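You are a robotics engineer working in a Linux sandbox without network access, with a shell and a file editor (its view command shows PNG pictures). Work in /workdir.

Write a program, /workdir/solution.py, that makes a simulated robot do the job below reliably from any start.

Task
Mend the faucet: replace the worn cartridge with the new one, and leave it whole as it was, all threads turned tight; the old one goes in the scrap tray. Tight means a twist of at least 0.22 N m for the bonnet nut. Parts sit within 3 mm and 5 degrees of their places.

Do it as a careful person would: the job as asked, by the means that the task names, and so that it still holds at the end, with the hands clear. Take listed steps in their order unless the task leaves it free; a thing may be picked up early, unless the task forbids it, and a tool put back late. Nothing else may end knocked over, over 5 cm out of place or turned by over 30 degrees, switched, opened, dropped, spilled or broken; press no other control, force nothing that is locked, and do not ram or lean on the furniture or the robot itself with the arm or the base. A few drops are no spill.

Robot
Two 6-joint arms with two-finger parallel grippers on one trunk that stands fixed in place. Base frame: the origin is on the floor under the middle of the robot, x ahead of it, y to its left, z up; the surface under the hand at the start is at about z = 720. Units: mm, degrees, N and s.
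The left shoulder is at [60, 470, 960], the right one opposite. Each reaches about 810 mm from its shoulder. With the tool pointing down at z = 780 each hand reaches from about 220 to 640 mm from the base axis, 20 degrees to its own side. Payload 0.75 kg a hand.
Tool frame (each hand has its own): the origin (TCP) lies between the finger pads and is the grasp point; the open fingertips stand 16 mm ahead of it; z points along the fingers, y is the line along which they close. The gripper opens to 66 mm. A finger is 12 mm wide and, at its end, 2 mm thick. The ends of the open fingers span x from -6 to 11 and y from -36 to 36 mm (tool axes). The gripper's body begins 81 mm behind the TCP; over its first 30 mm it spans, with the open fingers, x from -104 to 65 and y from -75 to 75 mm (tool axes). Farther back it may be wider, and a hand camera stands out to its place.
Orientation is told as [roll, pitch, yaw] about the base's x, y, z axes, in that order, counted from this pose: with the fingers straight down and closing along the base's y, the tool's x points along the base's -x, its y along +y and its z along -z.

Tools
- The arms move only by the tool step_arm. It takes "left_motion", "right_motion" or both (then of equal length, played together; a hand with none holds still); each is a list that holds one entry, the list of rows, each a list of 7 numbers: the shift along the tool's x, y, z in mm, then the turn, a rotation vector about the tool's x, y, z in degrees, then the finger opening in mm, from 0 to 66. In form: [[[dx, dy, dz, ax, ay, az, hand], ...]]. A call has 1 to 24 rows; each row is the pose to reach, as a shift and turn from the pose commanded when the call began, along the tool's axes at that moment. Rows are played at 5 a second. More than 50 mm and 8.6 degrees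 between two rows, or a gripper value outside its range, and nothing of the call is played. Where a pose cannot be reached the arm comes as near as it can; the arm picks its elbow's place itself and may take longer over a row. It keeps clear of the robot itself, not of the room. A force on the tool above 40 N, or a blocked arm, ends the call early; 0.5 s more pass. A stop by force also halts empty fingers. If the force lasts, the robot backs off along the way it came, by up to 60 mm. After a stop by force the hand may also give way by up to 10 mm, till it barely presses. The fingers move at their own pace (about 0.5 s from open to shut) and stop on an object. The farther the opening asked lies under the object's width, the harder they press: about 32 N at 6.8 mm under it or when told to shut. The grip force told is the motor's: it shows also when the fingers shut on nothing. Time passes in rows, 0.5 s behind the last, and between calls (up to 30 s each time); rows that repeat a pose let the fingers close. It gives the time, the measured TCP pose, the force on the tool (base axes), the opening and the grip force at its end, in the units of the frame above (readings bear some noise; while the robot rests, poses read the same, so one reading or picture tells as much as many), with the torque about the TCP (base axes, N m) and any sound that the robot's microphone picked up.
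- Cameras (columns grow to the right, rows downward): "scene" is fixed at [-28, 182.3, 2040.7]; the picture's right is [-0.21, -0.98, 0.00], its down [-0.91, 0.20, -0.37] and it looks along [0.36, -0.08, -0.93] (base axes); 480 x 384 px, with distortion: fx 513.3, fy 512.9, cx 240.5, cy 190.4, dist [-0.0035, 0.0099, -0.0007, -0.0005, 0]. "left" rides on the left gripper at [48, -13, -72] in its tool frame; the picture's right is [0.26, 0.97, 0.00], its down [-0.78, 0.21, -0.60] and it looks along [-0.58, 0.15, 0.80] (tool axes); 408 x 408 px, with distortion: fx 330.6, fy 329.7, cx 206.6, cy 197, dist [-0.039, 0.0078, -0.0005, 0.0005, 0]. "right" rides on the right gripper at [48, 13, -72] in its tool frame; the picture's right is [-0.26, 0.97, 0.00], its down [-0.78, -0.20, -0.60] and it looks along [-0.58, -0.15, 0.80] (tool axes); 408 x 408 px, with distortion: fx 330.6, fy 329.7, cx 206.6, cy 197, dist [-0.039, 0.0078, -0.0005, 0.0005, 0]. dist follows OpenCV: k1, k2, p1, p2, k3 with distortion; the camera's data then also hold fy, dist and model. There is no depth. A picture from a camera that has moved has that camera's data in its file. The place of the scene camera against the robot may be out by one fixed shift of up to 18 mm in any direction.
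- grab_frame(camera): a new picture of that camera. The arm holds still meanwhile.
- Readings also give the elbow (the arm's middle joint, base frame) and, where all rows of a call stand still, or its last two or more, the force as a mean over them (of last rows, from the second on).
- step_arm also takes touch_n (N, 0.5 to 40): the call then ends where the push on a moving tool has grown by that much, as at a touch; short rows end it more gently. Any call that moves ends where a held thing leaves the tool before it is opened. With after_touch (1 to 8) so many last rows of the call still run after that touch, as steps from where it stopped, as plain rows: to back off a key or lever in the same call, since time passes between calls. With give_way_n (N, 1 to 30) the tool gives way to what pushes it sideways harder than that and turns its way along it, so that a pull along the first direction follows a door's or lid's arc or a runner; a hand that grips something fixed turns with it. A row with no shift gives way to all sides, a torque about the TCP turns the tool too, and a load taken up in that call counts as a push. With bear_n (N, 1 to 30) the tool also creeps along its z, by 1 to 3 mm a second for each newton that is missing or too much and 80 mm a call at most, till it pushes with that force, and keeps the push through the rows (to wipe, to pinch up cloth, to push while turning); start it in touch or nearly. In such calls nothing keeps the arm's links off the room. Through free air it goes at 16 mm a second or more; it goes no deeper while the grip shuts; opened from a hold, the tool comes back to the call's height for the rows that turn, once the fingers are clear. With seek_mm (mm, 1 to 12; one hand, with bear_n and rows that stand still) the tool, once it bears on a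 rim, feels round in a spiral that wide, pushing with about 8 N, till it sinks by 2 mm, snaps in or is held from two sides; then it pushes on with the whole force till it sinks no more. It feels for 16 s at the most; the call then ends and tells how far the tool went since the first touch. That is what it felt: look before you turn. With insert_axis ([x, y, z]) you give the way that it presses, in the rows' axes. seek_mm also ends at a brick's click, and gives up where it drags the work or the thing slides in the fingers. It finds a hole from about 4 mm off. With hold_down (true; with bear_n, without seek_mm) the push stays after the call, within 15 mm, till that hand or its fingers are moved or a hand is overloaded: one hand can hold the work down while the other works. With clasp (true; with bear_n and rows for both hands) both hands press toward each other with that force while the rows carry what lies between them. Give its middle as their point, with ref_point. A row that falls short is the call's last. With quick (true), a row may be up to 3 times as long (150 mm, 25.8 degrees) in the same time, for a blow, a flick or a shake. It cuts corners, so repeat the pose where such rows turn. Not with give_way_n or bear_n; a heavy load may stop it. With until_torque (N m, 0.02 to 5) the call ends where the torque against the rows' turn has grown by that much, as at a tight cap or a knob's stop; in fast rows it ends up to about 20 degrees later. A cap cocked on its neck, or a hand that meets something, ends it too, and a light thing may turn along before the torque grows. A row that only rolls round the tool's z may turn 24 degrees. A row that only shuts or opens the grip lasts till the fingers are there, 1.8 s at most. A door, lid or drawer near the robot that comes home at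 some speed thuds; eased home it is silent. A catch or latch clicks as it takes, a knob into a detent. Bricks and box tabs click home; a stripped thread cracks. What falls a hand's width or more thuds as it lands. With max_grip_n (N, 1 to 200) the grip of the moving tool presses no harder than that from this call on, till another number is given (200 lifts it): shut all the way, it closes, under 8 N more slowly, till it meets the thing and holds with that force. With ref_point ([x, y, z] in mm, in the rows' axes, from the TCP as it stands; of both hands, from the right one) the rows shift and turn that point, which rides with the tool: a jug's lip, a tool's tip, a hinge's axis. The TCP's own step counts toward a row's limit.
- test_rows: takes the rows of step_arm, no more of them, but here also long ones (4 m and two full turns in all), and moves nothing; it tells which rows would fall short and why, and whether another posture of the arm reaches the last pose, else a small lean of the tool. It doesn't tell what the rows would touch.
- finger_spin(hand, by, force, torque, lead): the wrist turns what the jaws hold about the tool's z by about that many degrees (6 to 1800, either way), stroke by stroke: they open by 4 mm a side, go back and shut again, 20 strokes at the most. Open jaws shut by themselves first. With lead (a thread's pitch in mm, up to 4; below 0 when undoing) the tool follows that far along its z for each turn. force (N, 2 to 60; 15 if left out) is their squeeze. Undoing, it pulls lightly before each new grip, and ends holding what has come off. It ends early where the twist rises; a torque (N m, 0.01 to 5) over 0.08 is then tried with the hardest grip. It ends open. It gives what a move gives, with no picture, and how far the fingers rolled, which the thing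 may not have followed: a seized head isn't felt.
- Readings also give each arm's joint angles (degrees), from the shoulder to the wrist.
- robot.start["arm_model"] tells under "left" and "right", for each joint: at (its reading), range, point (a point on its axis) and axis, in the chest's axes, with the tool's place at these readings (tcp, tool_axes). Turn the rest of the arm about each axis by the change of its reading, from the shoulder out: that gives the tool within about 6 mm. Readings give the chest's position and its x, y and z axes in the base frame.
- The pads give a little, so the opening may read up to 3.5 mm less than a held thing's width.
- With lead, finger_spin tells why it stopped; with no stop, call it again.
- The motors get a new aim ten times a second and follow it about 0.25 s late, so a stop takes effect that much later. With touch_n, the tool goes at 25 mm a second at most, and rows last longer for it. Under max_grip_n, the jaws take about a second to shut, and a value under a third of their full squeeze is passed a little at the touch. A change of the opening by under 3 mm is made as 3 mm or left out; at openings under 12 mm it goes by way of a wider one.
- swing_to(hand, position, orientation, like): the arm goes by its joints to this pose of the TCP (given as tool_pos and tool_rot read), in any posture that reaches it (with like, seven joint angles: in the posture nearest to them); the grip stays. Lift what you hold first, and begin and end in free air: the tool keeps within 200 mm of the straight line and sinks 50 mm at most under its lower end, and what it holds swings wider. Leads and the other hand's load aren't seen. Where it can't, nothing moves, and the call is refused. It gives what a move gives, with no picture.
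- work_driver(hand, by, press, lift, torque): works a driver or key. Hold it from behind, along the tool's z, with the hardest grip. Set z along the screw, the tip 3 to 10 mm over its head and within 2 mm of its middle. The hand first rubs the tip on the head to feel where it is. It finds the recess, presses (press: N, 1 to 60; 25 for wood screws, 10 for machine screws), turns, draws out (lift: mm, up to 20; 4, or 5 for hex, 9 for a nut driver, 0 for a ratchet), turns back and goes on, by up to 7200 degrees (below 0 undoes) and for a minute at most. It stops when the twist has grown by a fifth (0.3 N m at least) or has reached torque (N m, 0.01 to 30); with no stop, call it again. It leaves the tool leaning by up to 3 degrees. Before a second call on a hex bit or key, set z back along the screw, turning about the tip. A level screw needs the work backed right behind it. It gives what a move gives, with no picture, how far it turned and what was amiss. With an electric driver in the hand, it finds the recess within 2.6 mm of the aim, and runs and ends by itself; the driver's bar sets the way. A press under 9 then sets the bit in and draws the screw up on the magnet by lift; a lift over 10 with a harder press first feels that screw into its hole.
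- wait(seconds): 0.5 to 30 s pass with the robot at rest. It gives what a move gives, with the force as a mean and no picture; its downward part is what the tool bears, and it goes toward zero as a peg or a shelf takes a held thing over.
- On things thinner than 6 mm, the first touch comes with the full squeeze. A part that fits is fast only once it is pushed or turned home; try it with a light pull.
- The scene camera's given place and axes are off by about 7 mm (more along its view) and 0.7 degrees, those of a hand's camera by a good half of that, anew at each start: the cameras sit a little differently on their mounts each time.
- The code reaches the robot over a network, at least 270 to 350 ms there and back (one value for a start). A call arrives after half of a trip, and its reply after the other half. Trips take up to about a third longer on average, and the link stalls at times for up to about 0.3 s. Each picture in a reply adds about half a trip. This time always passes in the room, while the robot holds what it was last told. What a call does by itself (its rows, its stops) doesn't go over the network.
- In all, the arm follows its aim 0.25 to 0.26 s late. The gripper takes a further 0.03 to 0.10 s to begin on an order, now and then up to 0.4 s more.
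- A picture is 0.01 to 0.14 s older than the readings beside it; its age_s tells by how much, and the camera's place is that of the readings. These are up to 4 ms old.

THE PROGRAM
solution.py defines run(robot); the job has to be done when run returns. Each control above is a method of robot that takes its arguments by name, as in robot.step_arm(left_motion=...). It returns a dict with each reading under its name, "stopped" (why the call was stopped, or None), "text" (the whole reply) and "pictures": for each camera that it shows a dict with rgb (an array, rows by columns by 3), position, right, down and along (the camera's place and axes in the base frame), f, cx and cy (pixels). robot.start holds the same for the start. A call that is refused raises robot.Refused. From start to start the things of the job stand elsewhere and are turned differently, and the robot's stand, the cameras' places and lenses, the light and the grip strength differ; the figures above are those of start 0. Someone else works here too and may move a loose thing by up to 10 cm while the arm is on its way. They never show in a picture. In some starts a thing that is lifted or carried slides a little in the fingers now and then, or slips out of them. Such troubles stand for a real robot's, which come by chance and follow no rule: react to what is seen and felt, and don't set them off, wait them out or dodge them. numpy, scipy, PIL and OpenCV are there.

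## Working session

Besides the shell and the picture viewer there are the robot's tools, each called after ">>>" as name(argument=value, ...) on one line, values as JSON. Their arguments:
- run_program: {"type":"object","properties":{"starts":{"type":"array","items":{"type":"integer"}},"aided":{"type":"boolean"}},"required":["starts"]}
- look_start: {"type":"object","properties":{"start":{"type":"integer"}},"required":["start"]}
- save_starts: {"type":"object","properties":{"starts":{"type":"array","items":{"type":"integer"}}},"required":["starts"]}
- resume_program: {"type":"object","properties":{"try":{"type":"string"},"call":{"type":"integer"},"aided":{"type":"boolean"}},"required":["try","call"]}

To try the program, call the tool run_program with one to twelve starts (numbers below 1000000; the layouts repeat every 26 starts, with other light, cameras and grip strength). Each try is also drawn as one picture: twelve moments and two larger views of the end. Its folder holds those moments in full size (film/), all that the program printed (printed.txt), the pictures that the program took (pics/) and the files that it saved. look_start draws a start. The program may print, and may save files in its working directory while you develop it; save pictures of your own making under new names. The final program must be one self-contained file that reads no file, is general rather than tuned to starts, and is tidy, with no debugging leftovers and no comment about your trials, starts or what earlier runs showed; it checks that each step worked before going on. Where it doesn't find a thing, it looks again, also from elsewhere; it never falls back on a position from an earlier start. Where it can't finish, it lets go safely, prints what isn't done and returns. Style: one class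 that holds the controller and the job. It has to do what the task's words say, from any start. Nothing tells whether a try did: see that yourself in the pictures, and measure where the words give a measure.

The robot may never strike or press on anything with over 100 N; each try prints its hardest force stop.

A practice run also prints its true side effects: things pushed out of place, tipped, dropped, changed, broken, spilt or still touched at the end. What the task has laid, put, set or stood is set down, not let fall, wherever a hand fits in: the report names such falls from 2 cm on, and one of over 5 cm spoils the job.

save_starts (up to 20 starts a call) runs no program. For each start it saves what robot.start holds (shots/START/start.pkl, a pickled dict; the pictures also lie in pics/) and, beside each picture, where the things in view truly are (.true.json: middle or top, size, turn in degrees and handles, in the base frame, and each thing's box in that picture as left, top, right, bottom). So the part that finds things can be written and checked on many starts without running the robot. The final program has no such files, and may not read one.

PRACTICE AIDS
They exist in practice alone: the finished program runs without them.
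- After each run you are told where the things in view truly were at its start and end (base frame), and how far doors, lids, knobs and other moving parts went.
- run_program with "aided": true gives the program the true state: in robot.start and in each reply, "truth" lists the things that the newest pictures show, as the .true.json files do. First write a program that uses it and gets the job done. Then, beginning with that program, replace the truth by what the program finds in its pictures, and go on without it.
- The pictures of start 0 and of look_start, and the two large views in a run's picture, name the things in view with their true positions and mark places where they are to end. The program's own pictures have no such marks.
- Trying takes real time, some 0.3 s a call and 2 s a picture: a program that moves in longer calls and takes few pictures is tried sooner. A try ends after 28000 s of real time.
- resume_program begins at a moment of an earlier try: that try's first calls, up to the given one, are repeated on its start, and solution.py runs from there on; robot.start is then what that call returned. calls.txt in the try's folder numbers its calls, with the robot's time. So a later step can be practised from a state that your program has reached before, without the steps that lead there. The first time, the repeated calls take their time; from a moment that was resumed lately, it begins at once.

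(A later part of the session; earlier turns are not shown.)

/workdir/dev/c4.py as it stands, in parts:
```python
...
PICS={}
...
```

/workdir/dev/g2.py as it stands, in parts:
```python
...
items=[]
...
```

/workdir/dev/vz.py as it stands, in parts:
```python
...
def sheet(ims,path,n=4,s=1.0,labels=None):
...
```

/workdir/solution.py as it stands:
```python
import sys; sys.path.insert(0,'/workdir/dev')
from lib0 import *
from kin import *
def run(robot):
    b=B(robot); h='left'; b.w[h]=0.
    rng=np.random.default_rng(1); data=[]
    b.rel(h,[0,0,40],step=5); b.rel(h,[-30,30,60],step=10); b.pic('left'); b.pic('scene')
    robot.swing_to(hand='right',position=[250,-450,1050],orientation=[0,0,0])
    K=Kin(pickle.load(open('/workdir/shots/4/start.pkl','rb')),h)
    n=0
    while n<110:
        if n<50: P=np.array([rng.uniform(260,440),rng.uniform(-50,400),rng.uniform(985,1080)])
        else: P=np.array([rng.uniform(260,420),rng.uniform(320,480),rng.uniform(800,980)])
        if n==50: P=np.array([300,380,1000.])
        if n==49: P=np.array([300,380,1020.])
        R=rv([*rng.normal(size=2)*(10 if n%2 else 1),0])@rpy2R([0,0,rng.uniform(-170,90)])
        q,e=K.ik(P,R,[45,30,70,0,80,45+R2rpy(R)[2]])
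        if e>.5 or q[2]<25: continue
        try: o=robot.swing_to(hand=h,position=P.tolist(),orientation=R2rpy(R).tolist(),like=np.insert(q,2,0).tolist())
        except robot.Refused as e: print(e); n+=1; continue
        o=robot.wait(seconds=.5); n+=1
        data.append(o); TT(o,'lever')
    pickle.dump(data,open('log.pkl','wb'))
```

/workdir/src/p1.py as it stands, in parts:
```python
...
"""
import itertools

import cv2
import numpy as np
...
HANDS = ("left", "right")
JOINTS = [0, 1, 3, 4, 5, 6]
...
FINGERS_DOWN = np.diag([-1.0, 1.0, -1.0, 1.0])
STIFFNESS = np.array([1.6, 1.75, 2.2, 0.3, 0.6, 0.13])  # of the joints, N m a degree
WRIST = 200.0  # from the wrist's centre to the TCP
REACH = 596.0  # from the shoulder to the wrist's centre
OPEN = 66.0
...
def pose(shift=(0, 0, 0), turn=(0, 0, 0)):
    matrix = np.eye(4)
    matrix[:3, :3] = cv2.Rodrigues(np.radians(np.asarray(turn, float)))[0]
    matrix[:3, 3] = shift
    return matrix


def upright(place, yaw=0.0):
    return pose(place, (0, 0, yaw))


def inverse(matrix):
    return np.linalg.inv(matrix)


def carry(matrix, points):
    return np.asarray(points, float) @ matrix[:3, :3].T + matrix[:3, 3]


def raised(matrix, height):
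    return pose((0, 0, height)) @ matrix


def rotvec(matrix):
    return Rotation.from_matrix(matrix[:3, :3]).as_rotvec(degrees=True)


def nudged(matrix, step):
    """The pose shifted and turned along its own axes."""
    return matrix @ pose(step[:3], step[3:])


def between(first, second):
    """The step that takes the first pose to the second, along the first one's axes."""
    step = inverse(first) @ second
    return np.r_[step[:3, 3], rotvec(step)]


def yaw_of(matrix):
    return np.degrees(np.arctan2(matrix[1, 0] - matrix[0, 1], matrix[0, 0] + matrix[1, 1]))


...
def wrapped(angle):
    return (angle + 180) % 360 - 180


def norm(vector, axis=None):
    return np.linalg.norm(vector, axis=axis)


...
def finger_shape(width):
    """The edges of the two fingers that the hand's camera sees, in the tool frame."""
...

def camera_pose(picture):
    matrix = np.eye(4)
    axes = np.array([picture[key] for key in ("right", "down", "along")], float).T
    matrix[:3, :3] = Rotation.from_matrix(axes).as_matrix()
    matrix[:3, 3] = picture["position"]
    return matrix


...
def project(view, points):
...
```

```bash
cd /workdir; cat dev/a6.py; cat dev/c4.py; cat dev/g1.py; cat dev/g2.py; python -c "
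import pickle
s=pickle.load(open('shots/0/start.pkl','rb'))
for k,v in s.items():
    if k=='pictures':
        for c,p in v.items(): print(c,{a:b for a,b in p.items() if a!='rgb'})
    else: print(k,v)
"; cat shots/0/pics/000_scene.true.json
```

```text
import sys; sys.path.insert(0,'dev')
from vz import *
def things(s):
    T=json.load(open(f'shots/{s}/pics/000_scene.true.json'))['things']
    for c in('left','right'): T+=json.load(open(f'shots/{s}/pics/000_{c}.true.json'))['things']
    d={}
    for t in T:
        if 'centre' in t: d.setdefault(t['name'],t)
    return d
if __name__=='__main__':
  ims=[]
  for s in range(26):
    d=things(s); f=d.get('trim dome') or d.get('faucet lever'); F=np.array(f['centre'][:2]); a=np.radians(f['yaw']+90)
    if f['name']!='trim dome': F=F+30.5*np.array([np.cos(a),np.sin(a)])
    R=np.array([[np.cos(a),np.sin(a)],[-np.sin(a),np.cos(a)]])
    print(s,F.round(),f['yaw'],[(n[:9],(R@(np.array(t['centre'][:2])-F)).round().tolist(),t['yaw']-f['yaw']-90) for n,t in d.items() if n in('new cartridge','scrap tray','faucet leaflet')],'L',(R@([60,470]-F)).round(),'R',(R@([60,-470]-F)).round())
    c=json.load(open(f'shots/{s}/pics/000_scene.json')); im=np.array(Image.open(f'shots/{s}/pics/000_scene.png').convert('RGB'))
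    u,v=np.meshgrid(np.arange(-380,380,2.),np.arange(-300,340,2.))
    P=np.c_[(np.c_[-v.ravel(),-u.ravel()]@R)+F,np.full(u.size,760)]
    uv=proj(c,P).astype(np.float32).reshape(*u.shape,2)
    ims.append(cv2.remap(im,uv[...,0],uv[...,1],cv2.INTER_CUBIC))
  sheet(ims[:25],'v/a.png',5,1,list(map(str,range(26))))
# calibrated cameras of start 4 (left hand)
import sys; sys.path.insert(0,'/workdir/dev')
from kin import *; from lib0 import *; from vz import *
from scipy.optimize import least_squares
np.set_printoptions(precision=2,suppress=True,linewidth=220,floatmode='fixed',sign=' ')
st=pickle.load(open('/workdir/shots/4/start.pkl','rb')); K=Kin(st,'left')
def camR(c): return Rot.from_matrix(np.array([c['right'],c['down'],c['along']]).T).as_matrix()
c=st['pictures']['left']; Rt=rpy2R(st['left_tool_rot']); tc=Rt.T@(c['position']-st['left_tool_pos']); Rc=Rt.T@camR(c)
DQ=np.array([0.46,-0.28,-0.04,-2.69,-0.98,-0.04]); BASE=np.array([-3.06,-2.10,0,0.22,0.31,-0.46])
def true(q,dq=DQ):
    p,R=K.fk(q+dq); s=np.array([60,470,960]); B=rv(BASE[3:]); return s+B@(p-s)+BASE[:3],B@R
PICS={}
for r in range(3,13):
    for c in loadpics(glob.glob('/workdir/runs/%03d_*'%r)[0],'left'):
        if c['name'].startswith('000'): continue
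        Rr=camR(c)@Rc.T; p=np.array(c['position'])-Rr@tc; yaw=R2rpy(Rr)[2]
        if yaw>130: yaw-=360
        c['q'],e=K.ik(p,Rr,[49,45,45,0,90,49+yaw]); c['name']=f'{r}:'+c['name'][:3]
        if e>.5: print('bad',c['name'],e)
        PICS[c['name']]=c
def cal(c,m):
    p,R=true(c['q']); Q=R@rv(m[3:6])@Rc
    return dict(c,position=p+R@(tc+m[:3]),right=Q[:,0],down=Q[:,1],along=Q[:,2],tp=p,tR=R)
def dots(rgb):
    f=cv2.GaussianBlur(rgb.astype(np.float32),(0,0),.7); r,g,b=f.transpose(2,0,1); out=[]
    for m in (r-(g+b)/2,b-(r+g)/2):
        n,l,s,ce=cv2.connectedComponentsWithStats((m>45).astype(np.uint8)); L=[]
        for i in range(1,n):
            if 25<s[i,4]<900:
                k=cv2.dilate((l==i).astype(np.uint8),np.ones((5,5)))>0; w=np.clip(m/np.percentile(m[l==i],70),0,1)*k; w[w<.2]=0
                v,u=np.indices(w.shape); L.append([(w*u).sum()/w.sum(),(w*v).sum()/w.sum(),w.sum()])
        out.append(np.array(L))
    best=min(((np.linalg.norm(a[:2]-b[:2])/np.sqrt(a[2]),tuple(a),tuple(b)) for a in out[0] for b in out[1] if .6<a[2]/b[2]<1.6))
    return np.array(best[1:])
if __name__=='__main__':
    N=[n for n in PICS if n.startswith('3:')]+['4:056','5:067','5:075']
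    Dt={n:dots(PICS[n]['rgb']) for n in N}
    def res(x):
        P=np.array([[420+x[6],50+x[7]+x[9],911+x[8]],[420+x[6],50+x[7]-x[9],911+x[8]]])
        return np.r_[np.concatenate([(proj(cal(PICS[n],x),P)-Dt[n][:,:2]).ravel() for n in N])/.5,x[6:9]/.7]
    o=least_squares(res,np.r_[np.zeros(9),5.]); print(tc,o.x); print(np.c_[o.fun[:-3].reshape(-1,4)*.5,[np.sqrt(Dt[n][0,2]/np.pi)*np.linalg.norm(cal(PICS[n],o.x)['position']-[420,50,911])/330 for n in N]]); print(np.sqrt(np.diag(np.linalg.inv(o.jac.T@o.jac))))
from c4 import *; from ef import *; from sm import *
G=dict(sx=60,sy=85,sz=38,sz0=18,fr=36,fz=42,fr2=30,fz2=47,br=28.5,bz=120,pr=23.2,pz=129,pi=18.4,piz=127.5,portr=3,porty=7,portx=-3,portz=95,bx=81,by0=47,by1=77,
 hr=22,hz=21.5,tr=17,tz=29.5,dr=2.8,dy=5,dz=30,hw=9,hl=83,h0=19,hs=.18,
 mr=28.4,mz=25.5,mr2=24.5,mz2=31,mh=13.4,mhz=32,
 nr=25.4,nz=12,nx=22,nz2=22,nh=12,nhz=14,
 cr=17.5,cz=35,ck=11.7,ckz=49.5,cs=5,csz=75.5,rw=2,rx=20.5,rz=32,rz0=1,oz=5,
 zl=153,zd=120,zn=121,zc=94.5,al=0,an=-12,ac=0)
def shapes(g):
    g=type('G',(),g)
    hexa=[(g.nx*np.cos(a),g.nx*np.sin(a)) for a in np.radians(np.arange(0,360,60))]
    spout=[tuple(Rz(-68)[:2,:2]@p) for p in box(20,160,-11,11)]
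    return dict(
    base=dict(wall=[(g.fr,g.sz),(g.fr,g.fz),(g.fr2,g.fz2),(g.br,g.fz2+.5),(g.br,g.bz),(g.pr,g.bz+.01),(g.pr,g.pz)],hole=(g.pi,g.portz),
        rings=[(g.fr,g.sz),(g.br,g.bz),(g.pr,g.pz),(g.pi,g.piz),(g.portr,g.portz,g.portx,g.porty),(g.portr,g.portz,g.portx,-g.porty)],
        blocks=[(box(-g.sx,g.sx,-g.sy,g.sy),g.sz0,g.sz,0,'tb'),(box(-g.bx,g.bx,g.by0,g.by1),0,g.sz0,0,'t'),(box(-g.bx,g.bx,-g.by1,-g.by0),0,g.sz0,0,'t'),(spout,75,112,0,'')]),
    lever=dict(wall=[(g.hr,0),(g.hr,g.hz),(g.tr,g.tz)],rings=[(g.hr,0),(g.hr,g.hz),(g.tr,g.tz),(g.dr,g.dz,0,g.dy),(g.dr,g.dz,0,-g.dy)],blocks=[(box(15,g.hl,-g.hw,g.hw),g.h0-6,g.h0,g.hs,'t')]),
    dome=dict(wall=[(g.mr,0),(g.mr,g.mz),(g.mr2,g.mz2),(g.mh,g.mhz)],hole=(g.mh,-1),rings=[(g.mr,0),(g.mr,g.mz),(g.mr2,g.mz2),(g.mh,g.mhz)]),
    nut=dict(wall=[(g.nr,0),(g.nr,g.nz)],hole=(g.nh,-1),rings=[(g.nr,0),(g.nr,g.nz),(g.nh,g.nz2),(g.nh,g.nhz)],blocks=[(hexa,g.nz-1,g.nz2,0,'t')]),
    cart=dict(wall=[(g.cr,0),(g.cr,g.cz),(g.ck,g.cz+.01),(g.ck,g.ckz)],rings=[(g.cr,0),(g.cr,g.cz),(g.ck,g.ckz)],blocks=[(box(-g.cs,g.cs,-g.cs,g.cs),g.ckz,g.csz,0,'tvb'),(box(16,g.rx,-g.rw,g.rw),g.rz0,g.rz,0,'tv')]))
def fingers(c):
    if 'fm' not in c:
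        d=(cv2.GaussianBlur(c['rgb'],(0,0),1.5).max(2)<62).astype(np.uint8); d=cv2.morphologyEx(d,cv2.MORPH_OPEN,np.ones((5,5))); d[:105]=0
        n,l=cv2.connectedComponents(d); k=set(l[-1])|set(l[150:,0])|set(l[150:,-1]); k.discard(0)
        c['fm']=cv2.dilate(np.isin(l,list(k)).astype(np.uint8),np.ones((9,9))); c['fm'][[0,1,2,-1,-2,-3]]=1; c['fm'][:,[0,1,2,-1,-2,-3]]=1
    return c['fm']
STACK={}
for n in [n for n in PICS if n.startswith('3:')]+['4:056','5:067','5:075']: STACK[n]=['base','dome','lever']
for n in ['6:121','6:126','6:130','6:135']: STACK[n]=['base','dome','nut','cart']
for n in ['6:175','6:179','7:190']: STACK[n]=['base','nut','cart']
for n in ['9:291','9:295','9:300']: STACK[n]=['base','cart']
for n in ['9:345','9:347','9:349','9:353']: STACK[n]=['base']
for n in ['4:005','4:007']: STACK[n]=['base','dome','lever']
for n in STACK: PICS[n]['T']=tensor(PICS[n]['rgb']); fingers(PICS[n])
keys=list(G); nk=len(keys); cache={}
def shots(x,ref):
    g=dict(zip(keys,x)); S=shapes(g); out=[]; first=x is ref or np.array_equal(x,ref)
    pose={'base':(Rz(180),0),'lever':(Rz(180+g['al']),g['zl']),'dome':(Rz(180),g['zd']),'nut':(Rz(180+g['an']),g['zn']),'cart':(Rz(180+g['ac']),g['zc'])}
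    for n,L in STACK.items():
        c=cal(dict(PICS[n],q=PICS[n]['q']+x[nk+6:nk+12]),x[nk:nk+6]); U=[];V=[]
        for k in L:
            R,z=pose[k]; t=np.array([420,50,720+z])+x[nk+12:nk+15]; eye=(c['position']-t)@R
            P,T,cnt=outline(S[k],eye,counts=None if first else iter(cache[n,k][0])); W=P@R.T+t
            if first:
                u=proj(c,W); ok=(u>3).all(1)&(u<404).all(1); ui=np.clip(u,0,407).astype(int); ok&=c['fm'][ui[:,1],ui[:,0]]==0
                for k2 in L:
                    R2,z2=pose[k2]; t2=np.array([420,50,720+z2])+x[nk+12:nk+15]; ok&=~hidden(S[k2],(W-t2)@R2,(c['position']-t2)@R2)
                cache[n,k]=cnt,ok
            ok=cache[n,k][1]; U.append(W[ok]); V.append(W[ok]+.2*T[ok]@R.T)
        out.append((c,proj(c,np.vstack(U)),proj(c,np.vstack(V))))
    return out
x=np.r_[list(G.values()),6.7,-.98,-4.6,.12,-.35,-1.58,np.zeros(9)]
if __name__=='__main__':
    if len(sys.argv)>1:
        sig=np.r_[[.05 if k=='hs' else 1e-2 if k in('zl','zd','zn','zc') else 10 if k=='an' else 3 for k in keys],1,1,.3,.3,.3,1,.2,.2,.2,.2,.2,.2,1,1,1]
        x,sd,sup=fit(x,sig,shots,(8,6,5,4,3,2,2),verbose=True)
        print({k:(round(a,2).item(),round(b,2).item()) for k,a,b in zip(keys,x,sd)},x[nk:]); np.save('g1.npy',x)
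    S=dict(zip(STACK,shots(x,x)))
    sheet([draw(*S[n][:2],1.5) for n in['3:040','3:036','3:029','5:075','4:005','6:135','7:190','9:300','9:349']],'../v/t.png',3)
from g1 import *
import g1
x1=np.load('g1.npy'); nk=len(G); G=dict(zip(keys,x1)); G.update(cz=34.6,ckz=49.5,csz=75.8,nz=11.2,nz2=22.3,hz=21.6,tz=28.7,dz=28.7,mz=25,mz2=30,mhz=32,nhz=12)
def C(n): return cal(dict(PICS[n],q=PICS[n]['q']+x1[nk+6:nk+12]),x1[nk:nk+6])
def search(c,s,p0,yaws,span=14):
    best=(0,)
    for a in yaws:
        R=Rz(a); eye=(c['position']-p0)@R; P,T,_=outline(s,eye); ok=~hidden(s,P,eye); P=P[ok]@R.T+p0; T=T[ok]@R.T
        n=normals(proj(c,P),proj(c,P+.2*T)); g=np.mgrid[-span:span:.7,-span:span:.7,0:1].reshape(3,-1).T
        u=proj(c,(P[None]+g[:,None]).reshape(-1,3)).reshape(len(g),-1,2); e=strength(c,u,n[None]); e=(e*e/(e*e+9)*(1-sample(c['fm'].astype(np.float32),u))).mean(1)
        if e.max()>best[0]: best=(e.max(),p0+g[e.argmax()],a)
    return best
items=[]
for n,k,zo,yaws,pn in (('9:284','nut',None,range(0,60,10),'9:284'),('9:286','nut',None,range(0,60,10),'9:284'),('9:273','nut',-20,range(0,60,10),0),('9:339','cart',None,range(160,200,8),'9:339'),('9:341','cart',None,range(160,200,8),'9:339'),('10:363','cart',None,[55],'10:370'),('10:368','cart',None,[55],'10:370'),('10:370','cart',None,[55],'10:370'),('6:114','lever',None,[180],'6:114'),('6:116','lever',None,[180],'6:114'),('6:168','dome',None,[0],'6:168'),('6:170','dome',None,[0],'6:168')):
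    PICS[n]['T']=tensor(PICS[n]['rgb']); fingers(PICS[n]); c=C(n); p0=(C(pn) if pn else c)['tp'].copy(); p0[2]=721 if zo is None else p0[2]+zo
    b=search(c,shapes(G)[k],p0,yaws,25 if k=='dome' else 14); print(n,k,b); items.append((c,k,b[1],b[2]))
cache={}
def shots(x,ref):
    S=shapes(dict(zip(keys,x))); out=[]; first=np.array_equal(x,ref)
    for i,(c,k,p,a) in enumerate(items):
        y=x[nk+6*i:nk+6*i+6]; R=rv([y[3],y[4],0])@Rz(a+y[5]); t=p+y[:3]; eye=(c['position']-t)@R
        P,T,cnt=outline(S[k],eye,counts=None if first else iter(cache[i][0])); W=P@R.T+t
        if first:
            u=proj(c,W); ui=np.clip(u,0,407).astype(int); cache[i]=cnt,(c['fm'][ui[:,1],ui[:,0]]==0)&~hidden(S[k],P,eye)
        ok=cache[i][1]; out.append((c,proj(c,W[ok]),proj(c,W[ok]+.2*T[ok]@R.T)))
    return out
x=np.r_[list(G.values()),np.zeros(6*len(items))]
free='nz nx nz2 nh nhz cz ck ckz csz rw rx rz rz0 h0 hs hw hz tz dz mz mz2 mh'.split()
sig=np.r_[[(.05 if k=='hs' else 2) if k in free else 0 for k in keys],np.concatenate([[3,3,10 if it[0]['name']=='9:273' else 2,*([3,3] if it[0]['name'] in('9:273','10:370') else [.3,.3]),10] for it in items])]
x,sd,sup=fit(x,sig,shots,(6,5,4,3,2,2),verbose=True)
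print({k:(round(a,2).item(),round(b,2).item()) for k,a,b in zip(keys,x,sd) if k in free})
for i,it in enumerate(items): print(it[0]['name'],it[2]+x[nk+6*i:nk+6*i+3],x[nk+6*i+3:nk+6*i+6],sd[nk+6*i:nk+6*i+6])
sheet([draw(c,a,2.2)[:600,150:750] for c,a,b in shots(x,x)],'../v/t.png',4,.8)
stopped None
text t: 0.0
left_tool_pos: [352.5, 225.7, 1082.8]
left_tool_rot: [0.5, 0.5, 0.0]
left_ft_force: [-0.4, -0.5, 0.3]
left_moment: [0.02, -0.01, 0.02]
left_width: 65.9
left_finger_force: 0.0
left_joint angles: [39.9, 4.9, 0.0, 79.6, 0.0, 96.2, 39.8]
left_elbow: [125.0, 416.0, 1254.0]
right_tool_pos: [348.6, -62.3, 1023.3]
right_tool_rot: [-0.6, 0.5, 0.0]
right_ft_force: [0.3, -0.4, -1.3]
right_moment: [0.06, 0.0, -0.01]
right_width: 65.9
right_finger_force: 0.0
right_joint angles: [54.7, 30.7, 0.0, 52.5, 0.1, 97.6, 54.6]
right_elbow: [178.0, -302.9, 1188.0]
chest position: [-0.0, -0.0, 960.1]
chest axes: [[1.0, -0.0002, 0.0], [0.0002, 1.0, 0.0], [0.0, 0.0, 1.0]]
t 0.0
left_tool_pos [352.5, 225.7, 1082.8]
left_tool_rot [0.5, 0.5, 0.0]
left_ft_force [-0.4, -0.5, 0.3]
left_moment [0.02, -0.01, 0.02]
left_width 65.9
left_finger_force 0.0
left_joint angles [39.9, 4.9, 0.0, 79.6, 0.0, 96.2, 39.8]
left_elbow [125.0, 416.0, 1254.0]
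right_tool_pos [348.6, -62.3, 1023.3]
right_tool_rot [-0.6, 0.5, 0.0]
right_ft_force [0.3, -0.4, -1.3]
right_moment [0.06, 0.0, -0.01]
right_width 65.9
right_finger_force 0.0
right_joint angles [54.7, 30.7, 0.0, 52.5, 0.1, 97.6, 54.6]
right_elbow [178.0, -302.9, 1188.0]
chest position [-0.0, -0.0, 960.1]
chest axes [[1.0, -0.0002, 0.0], [0.0002, 1.0, 0.0], [0.0, 0.0, 1.0]]
scene {'position': array([ -28. ,  182.3, 2040.7]), 'right': array([-0.2144, -0.9768,  0.    ]), 'down': array([-0.9081,  0.1993, -0.3684]), 'along': array([ 0.3598, -0.079 , -0.9297]), 'f': 513.3, 'cx': 240.5, 'cy': 190.4, 'fy': 512.9, 'dist': array([-0.0035,  0.0099, -0.0007, -0.0005,  0.    ]), 'model': 'radial', 'age_s': 0.029}
right {'position': array([ 301.5,  -47.6, 1095. ]), 'right': array([ 0.2548,  0.9669, -0.0126]), 'down': array([ 0.7802, -0.198 ,  0.5933]), 'along': array([ 0.5712, -0.161 , -0.8049]), 'f': 330.6, 'cx': 206.6, 'cy': 197.0, 'fy': 329.7, 'dist': array([-0.039 ,  0.0078, -0.0005,  0.0005,  0.    ]), 'model': 'radial', 'age_s': 0.03}
left {'position': array([ 305. ,  212.8, 1155.1]), 'right': array([-0.2562,  0.9666,  0.0097]), 'down': array([0.78  , 0.2007, 0.5927]), 'along': array([ 0.5709,  0.1594, -0.8054]), 'f': 330.6, 'cx': 206.6, 'cy': 197.0, 'fy': 329.7, 'dist': array([-0.039 ,  0.0078, -0.0005,  0.0005,  0.    ]), 'model': 'radial', 'age_s': 0.04}
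arm_model {'left': {'at': [39.86, 4.89, 0.01, 79.61, -0.01, 96.2, 39.78], 'range': [[-175.0, 175.0], [-104.0, 70.0], [0.0, 0.0], [2.0, 178.0], [-175.0, 175.0], [-105.0, 126.0], [-175.0, 175.0]], 'point': [[60.0, 470.0, -48.1], [60.0, 470.0, 0.0], [60.0, 470.0, 0.0], [125.2, 415.6, 293.8], [278.0, 288.0, 313.0], [354.4, 224.2, 322.6], [353.4, 225.0, 217.9]], 'axis': [[0.0, 0.0, -1.0], [0.6409, 0.7676, 0.0], [0.0, 0.0, 0.0], [0.6409, 0.7676, 0.0], [-0.7641, 0.6379, -0.0959], [0.6409, 0.7676, 0.0002], [0.0092, -0.008, 0.9999]], 'slides': [False, False, False, False, False, False, False], 'tcp': [352.6, 225.8, 122.9], 'tool_axes': [[-1.0, 0.0005, 0.0084], [0.0005, 1.0, 0.008], [-0.0084, 0.008, -0.9999]]}, 'right': {'at': [54.69, 30.7, 0.0, 52.5, 0.06, 97.62, 54.61], 'range': [[-175.0, 175.0], [-104.0, 70.0], [0.0, 0.0], [2.0, 178.0], [-175.0, 175.0], [-105.0, 126.0], [-175.0, 175.0]], 'point': [[60.0, -470.0, -48.0], [60.0, -470.0, 0.0], [60.0, -470.0, 0.0], [178.1, -303.3, 227.6], [292.9, -141.2, 251.3], [350.3, -60.2, 263.1], [349.4, -61.3, 158.4]], 'axis': [[0.0, 0.0, 1.0], [-0.816, 0.5781, 0.0], [0.0, 0.0, 0.0], [-0.816, 0.5781, 0.0], [0.574, 0.8102, 0.1185], [-0.8161, 0.578, 0.001], [-0.009, -0.0109, -0.9999]], 'slides': [False, False, False, False, False, False, False], 'tcp': [348.6, -62.4, 63.4], 'tool_axes': [[-1.0, -0.0006, 0.0082], [-0.0007, 0.9999, -0.0109], [-0.0082, -0.0109, -0.9999]]}}
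{"time_s": 0.0, "things": [{"name": "new cartridge", "centre": [472.0, 15.0, 758.0], "size": [35.0, 38.0, 77.0], "yaw": 68.0, "tilt": 0, "foot_top_z": [720.0, 797.0], "box": [260, 178, 273, 196]}, {"name": "trim dome", "centre": [403.0, 120.0, 856.0], "size": [57.0, 56.0, 32.0], "yaw": -45.0, "tilt": 0, "foot_top_z": [840.0, 872.0], "box": [222, 196, 245, 217]}, {"name": "faucet lever", "centre": [381.0, 98.0, 892.0], "size": [44.0, 105.0, 38.0], "yaw": -45.0, "tilt": 0, "foot_top_z": [873.0, 911.0], "box": [224, 190, 263, 217]}, {"name": "scrap tray", "top": [529.0, -123.0, 724.0], "size": [120.0, 90.0], "yaw": 45.0}, {"name": "scrap tray", "centre": [529.0, -123.0, 734.0], "size": [130.0, 100.0, 28.0], "yaw": 45.0, "tilt": 0, "foot_top_z": [720.0, 748.0], "box": [281, 135, 323, 186]}, {"name": "faucet leaflet", "centre": [621.0, 336.0, 853.0], "size": [420.0, 193.0, 265.0], "yaw": -64.0, "tilt": 0, "foot_top_z": [720.0, 985.0], "box": [34, 57, 224, 234]}]}
```

View /workdir/start0/pics/000_scene.png

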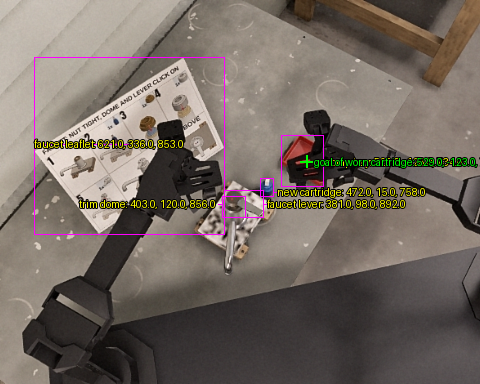

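```bash
cd /workdir; cat > /tmp/a.py <<'E'
import sys; sys.path.insert(0,'/workdir/dev')
from c4 import *
N=['3:040','3:029','5:075','4:005','6:135','7:190','9:300','9:349','9:273','9:339','10:370','6:114']
sheet([PICS[n]['rgb'] for n in N],'/workdir/v/t.png',4,1,N)
E
python /tmp/a.py; cat runs/014_start4/calls.txt | head -8; ls runs/014_start4 runs/014_start4/pics
```

```text
1 2.1 s step_arm
2 4.1 s step_arm
3 5.9 s step_arm
4 6.2 s grab_frame
5 8.4 s step_arm
6 8.7 s grab_frame
7 10.9 s step_arm
8 11.2 s grab_frame
runs/014_start4:
calls.txt
film
film.png
log.pkl
pics
printed.txt
solution.py

runs/014_start4/pics:
100_left.json
100_left.png
101_scene.json
101_scene.png
```

View /workdir/v/t.png

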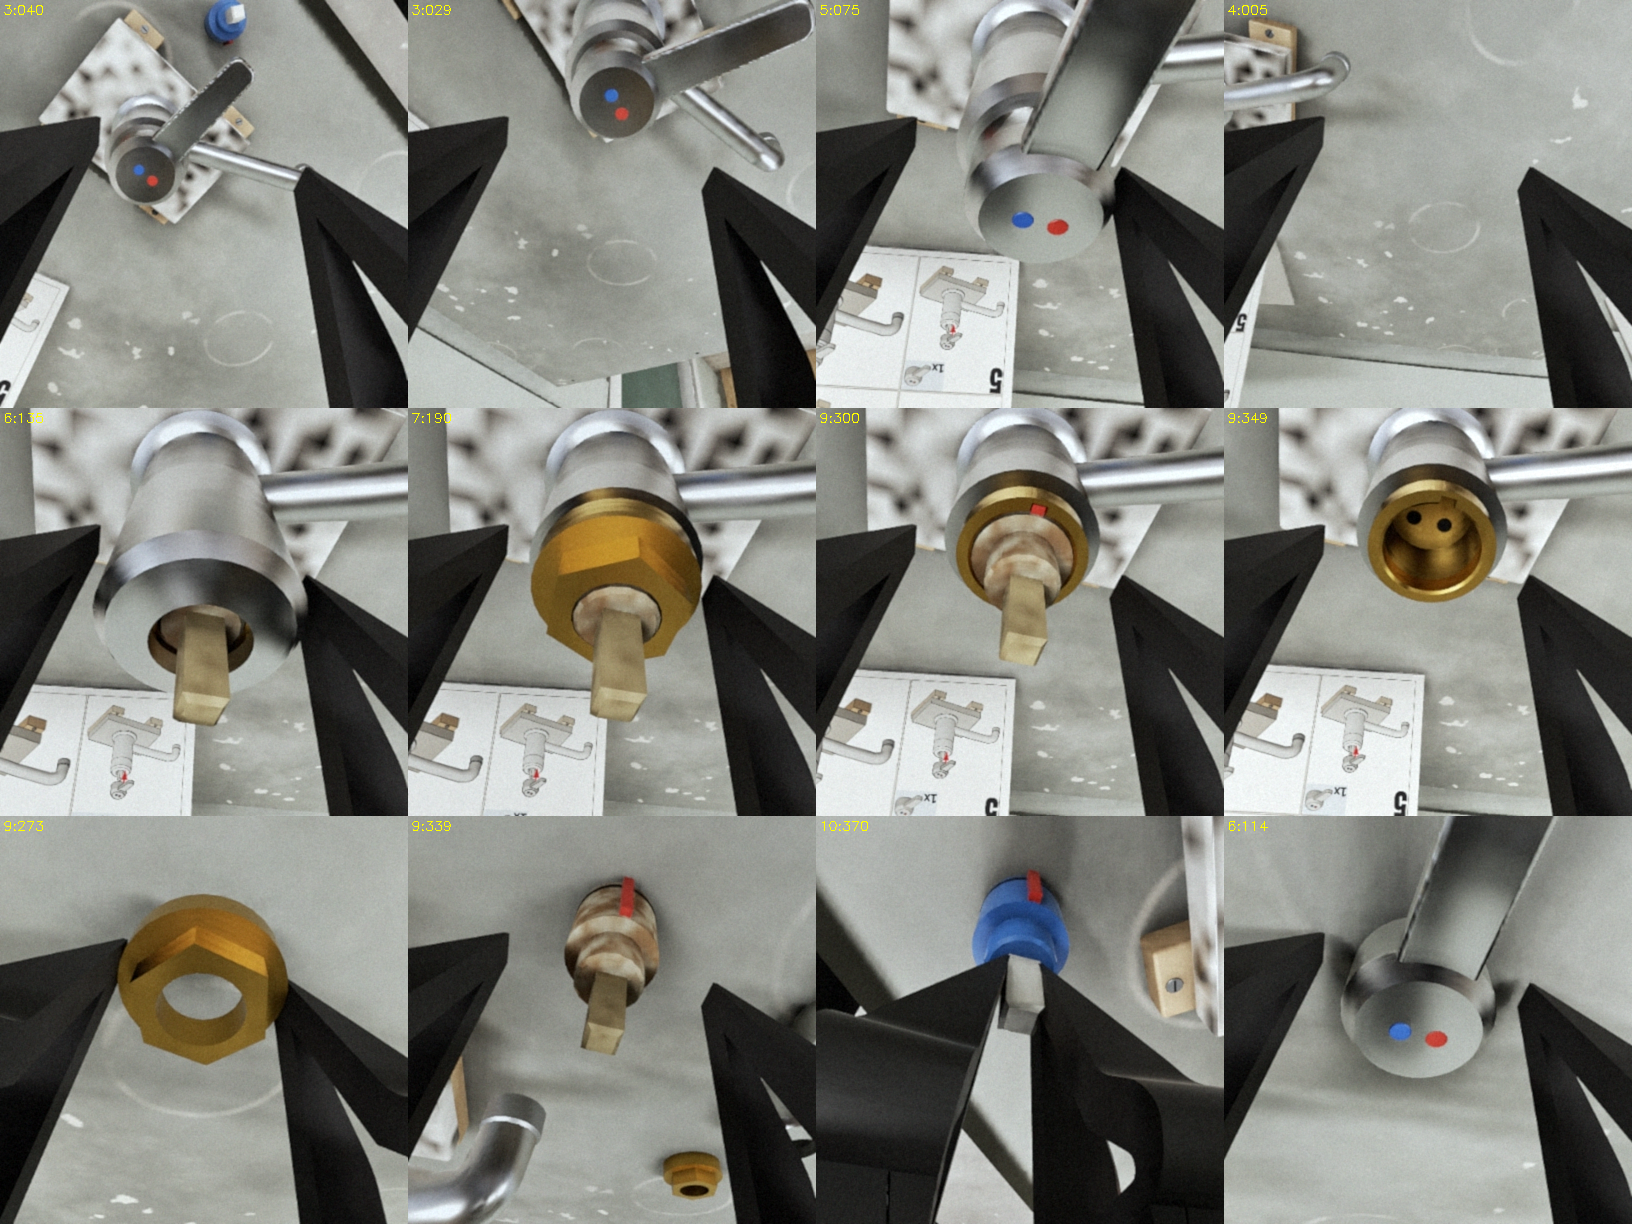

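```bash
cd /workdir; python - <<'E'
s=open('src/p1.py').read()
s=s.replace("import itertools\n","import itertools\nfrom types import SimpleNamespace\n")
s=s.replace('''def camera_pose(picture):
    matrix = np.eye(4)
    axes = np.array([picture[key] for key in ("right", "down", "along")], float).T
    matrix[:3, :3] = Rotation.from_matrix(axes).as_matrix()
    matrix[:3, 3] = picture["position"]
    return matrix
''','''def camera_pose(picture):
    return from_axes(picture["position"], [picture[key] for key in ("right", "down", "along")])
''')
s=s.replace('''def upright(place''','''def from_axes(place, axes):
    return pose(place, Rotation.from_matrix(np.array(axes, float).T).as_rotvec(degrees=True))


def upright(place''')
open('src/p1.py','w').write(s)
E
cat > src/p2.py <<'E'


def mask_fingers(view, tool, width):
    """Leave the hand's own fingers out of what is measured in a view."""
    ends = project(view, carry(tool, finger_shape(width)["lines"]))
    covered = np.zeros(view["free"].shape, np.uint8)
    for front, tip, back in ends.reshape(2, 3, 2, 2):
        far = [a + 700 * (b - a) / norm(b - a) for a, b in (front, back)]
        cv2.fillConvexPoly(covered, cv2.convexHull(np.int32([*far, front[0], *tip, back[0]])), 1)
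    view["free"] *= 1 - cv2.dilate(covered, np.ones((7, 7)))


# ---------------------------------------------------------------- arms

def read_tool(reply, hand):
    turn = Rotation.from_euler("xyz", reply[hand + "_tool_rot"], degrees=True).as_rotvec(degrees=True)
    return pose(reply[hand + "_tool_pos"], turn) @ FINGERS_DOWN


def make_arm(start, hand):
    """An arm's build and state.

    q: its joints as read. aim: the pose its motors aim at. trim: what has been learnt of each
    joint's slack, going down and going up. error: how its true build differs from the told one.
    """
    model, chest = start["arm_model"][hand], from_axes(start["chest position"], start["chest axes"])
    axes = np.array(model["axis"])[JOINTS] @ chest[:3, :3].T
    points, zero = carry(chest, model["point"])[JOINTS], np.array(model["at"])[JOINTS]
    tool = read_tool(start, hand)
    return SimpleNamespace(
        hand=hand, axes=axes / norm(axes, 1)[:, None], points=points, shoulder=points[1], zero=zero,
        limits=np.array(model["range"])[JOINTS].T, home=chest @ from_axes(model["tcp"], model["tool_axes"]),
        mount=inverse(tool) @ camera_pose(start["pictures"][hand]), error=np.zeros(18), sightings=[],
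        q=zero, aim=tool, anchored=False, trim=np.zeros((2, 6)), opening=OPEN, width=OPEN, held=None, hold=None)


def chain(arm, q):
    """The tool's pose as the motors tell it, its Jacobian (for degrees), and a point on each joint's axis."""
    frame, axes, points = np.eye(4), [], []
    for axis, point, angle in zip(arm.axes, arm.points, q - arm.zero):
        axes.append(frame[:3, :3] @ axis)
        points.append(frame[:3, :3] @ point + frame[:3, 3])
        turn = pose(turn=axis * angle)
        turn[:3, 3] = point - turn[:3, :3] @ point
        frame = frame @ turn
    tool = frame @ arm.home
    return tool, np.vstack([np.radians(np.cross(axes, tool[:3, 3] - points).T), np.transpose(axes)]), points


def solve(arm, target, q):
    """The joints near q at which the motors tell this pose."""
    for _ in range(30):
        tool, jacobian, _ = chain(arm, q)
        gap = np.r_[target[:3, 3] - tool[:3, 3], rotvec(target @ inverse(tool))]
        step = np.linalg.solve(jacobian.T @ jacobian + 1e-4 * np.eye(6), jacobian.T @ gap)
        q = q + step * min(1, 20 / (abs(step).max() + 1e-9))
        if abs(step).max() < 0.01:
            break
    return q


def foot(arm, error):
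    return pose(arm.shoulder + error[6:9], error[9:12]) @ pose(-arm.shoulder)


def true_tool(arm, q=None, error=None):
    q, error = arm.q if q is None else q, arm.error if error is None else error
    return foot(arm, error) @ chain(arm, q + error[:6])[0]


def stretch(arm, tool):
    return norm(carry(tool, (0, 0, -WRIST)) - carry(foot(arm, arm.error), arm.shoulder))


def joints_for(arm, tool, near=None):
    """The joints that truly bring the tool to this pose, elbow up, or None where it is out of reach."""
    if not 190 < stretch(arm, tool) < REACH + (0 if near is None else 6):
        return None
    target, fresh = inverse(foot(arm, arm.error)) @ tool, near is None
    if fresh:
        near = np.array([0.0, 25, 70, 0, 85, 0])
        a, b = (carry(p, (0, 0, -WRIST)) - arm.shoulder for p in (chain(arm, near)[0], target))
        near[0] = arm.axes[0, 2] * np.degrees(np.arctan2(a[0] * b[1] - a[1] * b[0], a[:2] @ b[:2]))
        last, jacobian, _ = chain(arm, near)
        near[5] = yaw_of(inverse(last) @ target) * np.sign(jacobian[3:, 5] @ last[:3, 2])
    q = solve(arm, target, near) - arm.error[:6]
    if fresh:
        q[5] = wrapped(q[5])
    room = np.minimum(q - arm.limits[0], arm.limits[1] - q)
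    fine = room.min() > (7 if fresh else 0) and q[4] > 12 and norm(between(true_tool(arm, q), tool)) < 0.1
    return q if fine else None


def slack(arm, q, sense):
    """How far the aim must lie from the joints to move each one down (-1) or up (1), or to hold it still (0)."""
    out = norm((carry(chain(arm, q)[0], (0, 0, -WRIST)) - arm.shoulder)[:2]) / 500
    sag = np.array([0, -1.55 * out, -0.33, 0, 0, 0])
    friction = np.array([0.18, 0.45 + 0.75 * out, 0.42, 0.17, 0.22, 0.2])
    return sag + sense * friction + (1 - sense) / 2 * arm.trim[0] + (1 + sense) / 2 * arm.trim[1]


def bend(arm, q, force):
    """How far the joints' aims must lead them for the tool to push upward with this force."""
    return np.degrees(chain(arm, q)[1][2]) * force / 1000 / STIFFNESS


def eased(count):
    return (1 - np.cos(np.pi * np.arange(1, count + 1) / count)) / 2
E
cat > src/p3.py <<'E'


class FaucetRepair:
    """Drives the two arms, keeps track of where the things are, and does the job."""

    def __init__(self, robot):
        self.robot = robot
        self.arms = [make_arm(robot.start, hand) for hand in HANDS]
        self.main = self.arms[0]
        self.places = {}
        self.fitted = ["worn", "nut", "dome", "lever"]

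    # ------------------------------------------------------------ motors

    def read(self, arm, reply):
        told = np.array(reply[arm.hand + "_joint angles"], float)[JOINTS]
        arm.q = solve(arm, read_tool(reply, arm.hand), told)
        arm.width = reply[arm.hand + "_width"]
        arm.twist = reply[arm.hand + "_moment"][2]

    def send(self, arm, rows, **options):
        """Play rows of steps from the present aim. Tells whether they ran to their end."""
        motion = [[[*map(float, row), float(arm.opening)] for row in rows]]
        reply = self.robot.step_arm(**{arm.hand + "_motion": motion}, **options)
        self.read(arm, reply)
        if reply["stopped"] or "out of reach" in reply["text"]:
            arm.aim, arm.anchored = read_tool(reply, arm.hand), False
            return False
        arm.aim = nudged(arm.aim, rows[-1])
        return True

    def aim_at(self, arm, path):
        """Give the motors these joint angles to aim at, one a row, with more rows where a step is too long."""
        aims = [arm.aim]
        for q in path:
            last = aims[-1]
            step = between(last, chain(arm, q)[0])
            count = int(max(norm(step[:3]) / 48, norm(step[3:]) / 8.4)) + 1
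            aims += [nudged(last, step * k / count) for k in range(1, count + 1)]
        return all(self.send(arm, [between(arm.aim, aim) for aim in aims[k:k + 21]]) for k in range(1, len(aims), 21))

    def anchor(self, arm):
        """Make sure of what the motors aim at, which is unknown at first and after a stop."""
        if not arm.anchored:
            q = arm.q + slack(arm, arm.q, 0)
            aim = chain(arm, q)[0]
            turn = Rotation.from_matrix((aim @ FINGERS_DOWN)[:3, :3]).as_euler("xyz", degrees=True)
            reply = self.robot.swing_to(hand=arm.hand, position=aim[:3, 3].tolist(), orientation=turn.tolist(),
                                        like=np.insert(q, 2, 0).tolist())
            self.read(arm, reply)
            arm.aim, arm.anchored = aim, True

    def follow(self, arm, path, learn=0.0):
        """Move the joints along a path, leading each by its slack, and leave them resting in its middle."""
        start, sense, aims = arm.q, np.zeros(6), []
        for before, q in zip([start] + path, path):
            sense = np.clip(sense + (q - before) / 0.02, -1, 1)
            aims.append(q + slack(arm, q, sense))
        if not self.aim_at(arm, aims + aims[-1:] * 2 + [path[-1] + slack(arm, path[-1], 0)]):
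            return False
        missing = path[-1] - arm.q
        stuck = abs(arm.q - start) < 0.25 * abs(path[-1] - start)
        change = learn * np.clip(np.where(stuck, missing + 0.04 * sense, missing), -0.5, 0.5)
        arm.trim += np.array([sense == -1, sense == 1]) * change
        return True

    def settle(self, arm, tool, within):
        """Nudge the joints in free air till the tool is that near to a pose. Tells whether it got there."""
        goal = joints_for(arm, tool, arm.q)
        for _ in range(9):
            gap = between(tool, true_tool(arm))
            if norm(gap[:2]) < within and abs(gap[2]) < 2 * within and norm(gap[3:]) < within:
                return True
            if goal is None:
                return False
            effect = norm(chain(arm, goal)[1] * (goal - arm.q), 0)
            self.follow(arm, [np.where(effect > 0.4 * within, goal, arm.q)], learn=0.8)
        return False
E
cat > dev/build.py <<'E'
import sys,glob
src=''.join(open(f).read() for f in sorted(glob.glob('/workdir/src/p*.py')))
open('/workdir/dev/prog.py','w').write(src)
if len(sys.argv)>1: src+='\n'+open('/workdir/dev/'+sys.argv[1]).read()
open('/workdir/solution.py','w').write(src)
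E
cat > dev/x1.py <<'E'
import pickle
np.set_printoptions(precision=2,suppress=True,linewidth=220,floatmode='fixed',sign=' ')
def run(robot):
    s=FaucetRepair(robot); rng=np.random.default_rng(0); log=[]
    L,R=s.arms
    for a,y in((R,-480),(L,480)):
        s.anchor(a); g=joints_for(a,upright((270,y,1060))@FINGERS_DOWN); q=a.q
        s.follow(a,[q+(g-q)*t for t in eased(16)]); print(a.hand,g,a.q-g)
    s0=s.follow
    def f(arm,path,learn=0.):
        q0=arm.q; tr=arm.trim.copy(); r=s0(arm,path,learn); log.append((arm.hand,q0,path,arm.q,tr,learn))
        print('  want',np.clip(path[-1]-q0,-9,9),'miss',path[-1]-arm.q,'tool',between(true_tool(arm,path[-1]),true_tool(arm))[:3],'' if r else 'STOP'); return r
    s.follow=f
    for a,sg in((L,1),):
      for k in range(10):
        r=rng.uniform(400,555); t=np.radians(rng.uniform(35,60)); P=(60+r*np.cos(t),sg*(470-r*np.sin(t)),960)
        T=upright(P,rng.uniform(-60,40))@FINGERS_DOWN; g=joints_for(a,T); q=a.q; print(k,r,g)
        if k==0:
            g2=joints_for(a,upright((330,250,1050))@FINGERS_DOWN); s.follow(a,[q+(g2-q)*t for t in eased(14)]); q=a.q
        s.follow(a,[q+(g-q)*t for t in eased(14)],0.5); print(s.settle(a,T,.4))
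        if k%2:
            for dz in(-15,0):
                z0=true_tool(a)[2,3]-960
                s.follow(a,[joints_for(a,raised(T,z0+(dz-z0)*t),a.q) for t in eased(5)],0.5)
    print(L.trim); pickle.dump(log,open('log.pkl','wb'))
E
python dev/build.py x1.py; cd dev; python - <<'E'
from prog import *; import pickle,time
np.set_printoptions(precision=2,suppress=True,linewidth=220)
for n in (0,4,9,17):
  st=pickle.load(open(f'../shots/{n}/start.pkl','rb'))
  for h in HANDS:
    a=make_arm(st,h); t=time.time(); print(st['chest position'],between(chain(a,a.q)[0],a.aim),joints_for(a,a.aim),a.q,joints_for(a,upright((270,480 if h=='left' else -480,1060),100)@FINGERS_DOWN),time.time()-t)
E
```

```text
[-0.0, -0.0, 960.1] [ 0.14 -0.03  0.2  -0.04  0.02 -0.04] [39.89  4.9  79.64 -0.03 96.2  39.84] [39.86  4.89 79.61 -0.01 96.2  39.78] [ -2.78 -28.29 116.92   0.05  91.37  97.18] 0.003495931625366211
[-0.0, -0.0, 960.1] [-0.01  0.17  0.2  -0.02  0.03  0.02] [54.68 30.73 52.48  0.1  97.6  54.63] [54.69 30.7  52.5   0.06 97.62 54.61] [  -2.68  -28.27  116.89   -0.05   91.39 -102.75] 0.002996206283569336
[-0.1, -0.1, 960.1] [-0.1   0.1   0.2  -0.    0.04 -0.03] [51.62 15.8  70.93  0.05 94.08 51.58] [51.65 15.78 70.91  0.02 94.08 51.58] [ -2.77 -28.26 116.88   0.04  91.36  97.18] 0.002984762191772461
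[-0.1, -0.1, 960.1] [-0.3   0.3   0.19  0.04  0.05  0.05] [53.11 22.67 65.66 -0.13 92.58 53.05] [53.12 22.52 65.85 -0.14 92.47 53.02] [  -2.67  -28.25  116.88   -0.05   91.36 -102.72] 0.0027637481689453125
[-0.0, -0.1, 960.0] [-0.   -0.    0.2   0.03 -0.   -0.03] [51.06 12.35 80.78  0.1  87.6  51.01] [51.07 12.36 80.72  0.09 87.67 50.98] [ -2.79 -28.28 116.87   0.04  91.41  97.17] 0.0029976367950439453
[-0.0, -0.1, 960.0] [-0.    0.1   0.1  -0.02 -0.04 -0.04] [51.16 12.64 73.68 -0.05 94.29 51.01] [51.14 12.65 73.64 -0.03 94.35 51.03] [  -2.71  -28.29  116.87   -0.05   91.4  -102.76] 0.0029609203338623047
[0.1, 0.0, 960.0] [ 0.1   0.1   0.   -0.05  0.02  0.01] [51.92 16.93 69.36 -0.02 94.45 51.77] [51.91 16.92 69.37  0.   94.4  51.77] [ -2.75 -28.3  116.88   0.05  91.4   97.21] 0.0029952526092529297
[0.1, 0.0, 960.0] [ 0.    0.2  -0.1  -0.04  0.04 -0.03] [51.19 13.14 79.61  0.05 88.06 51.04] [51.2  13.12 79.66 -0.01 88.04 51.08] [  -2.69  -28.31  116.9    -0.04   91.39 -102.74] 0.002934694290161133
```

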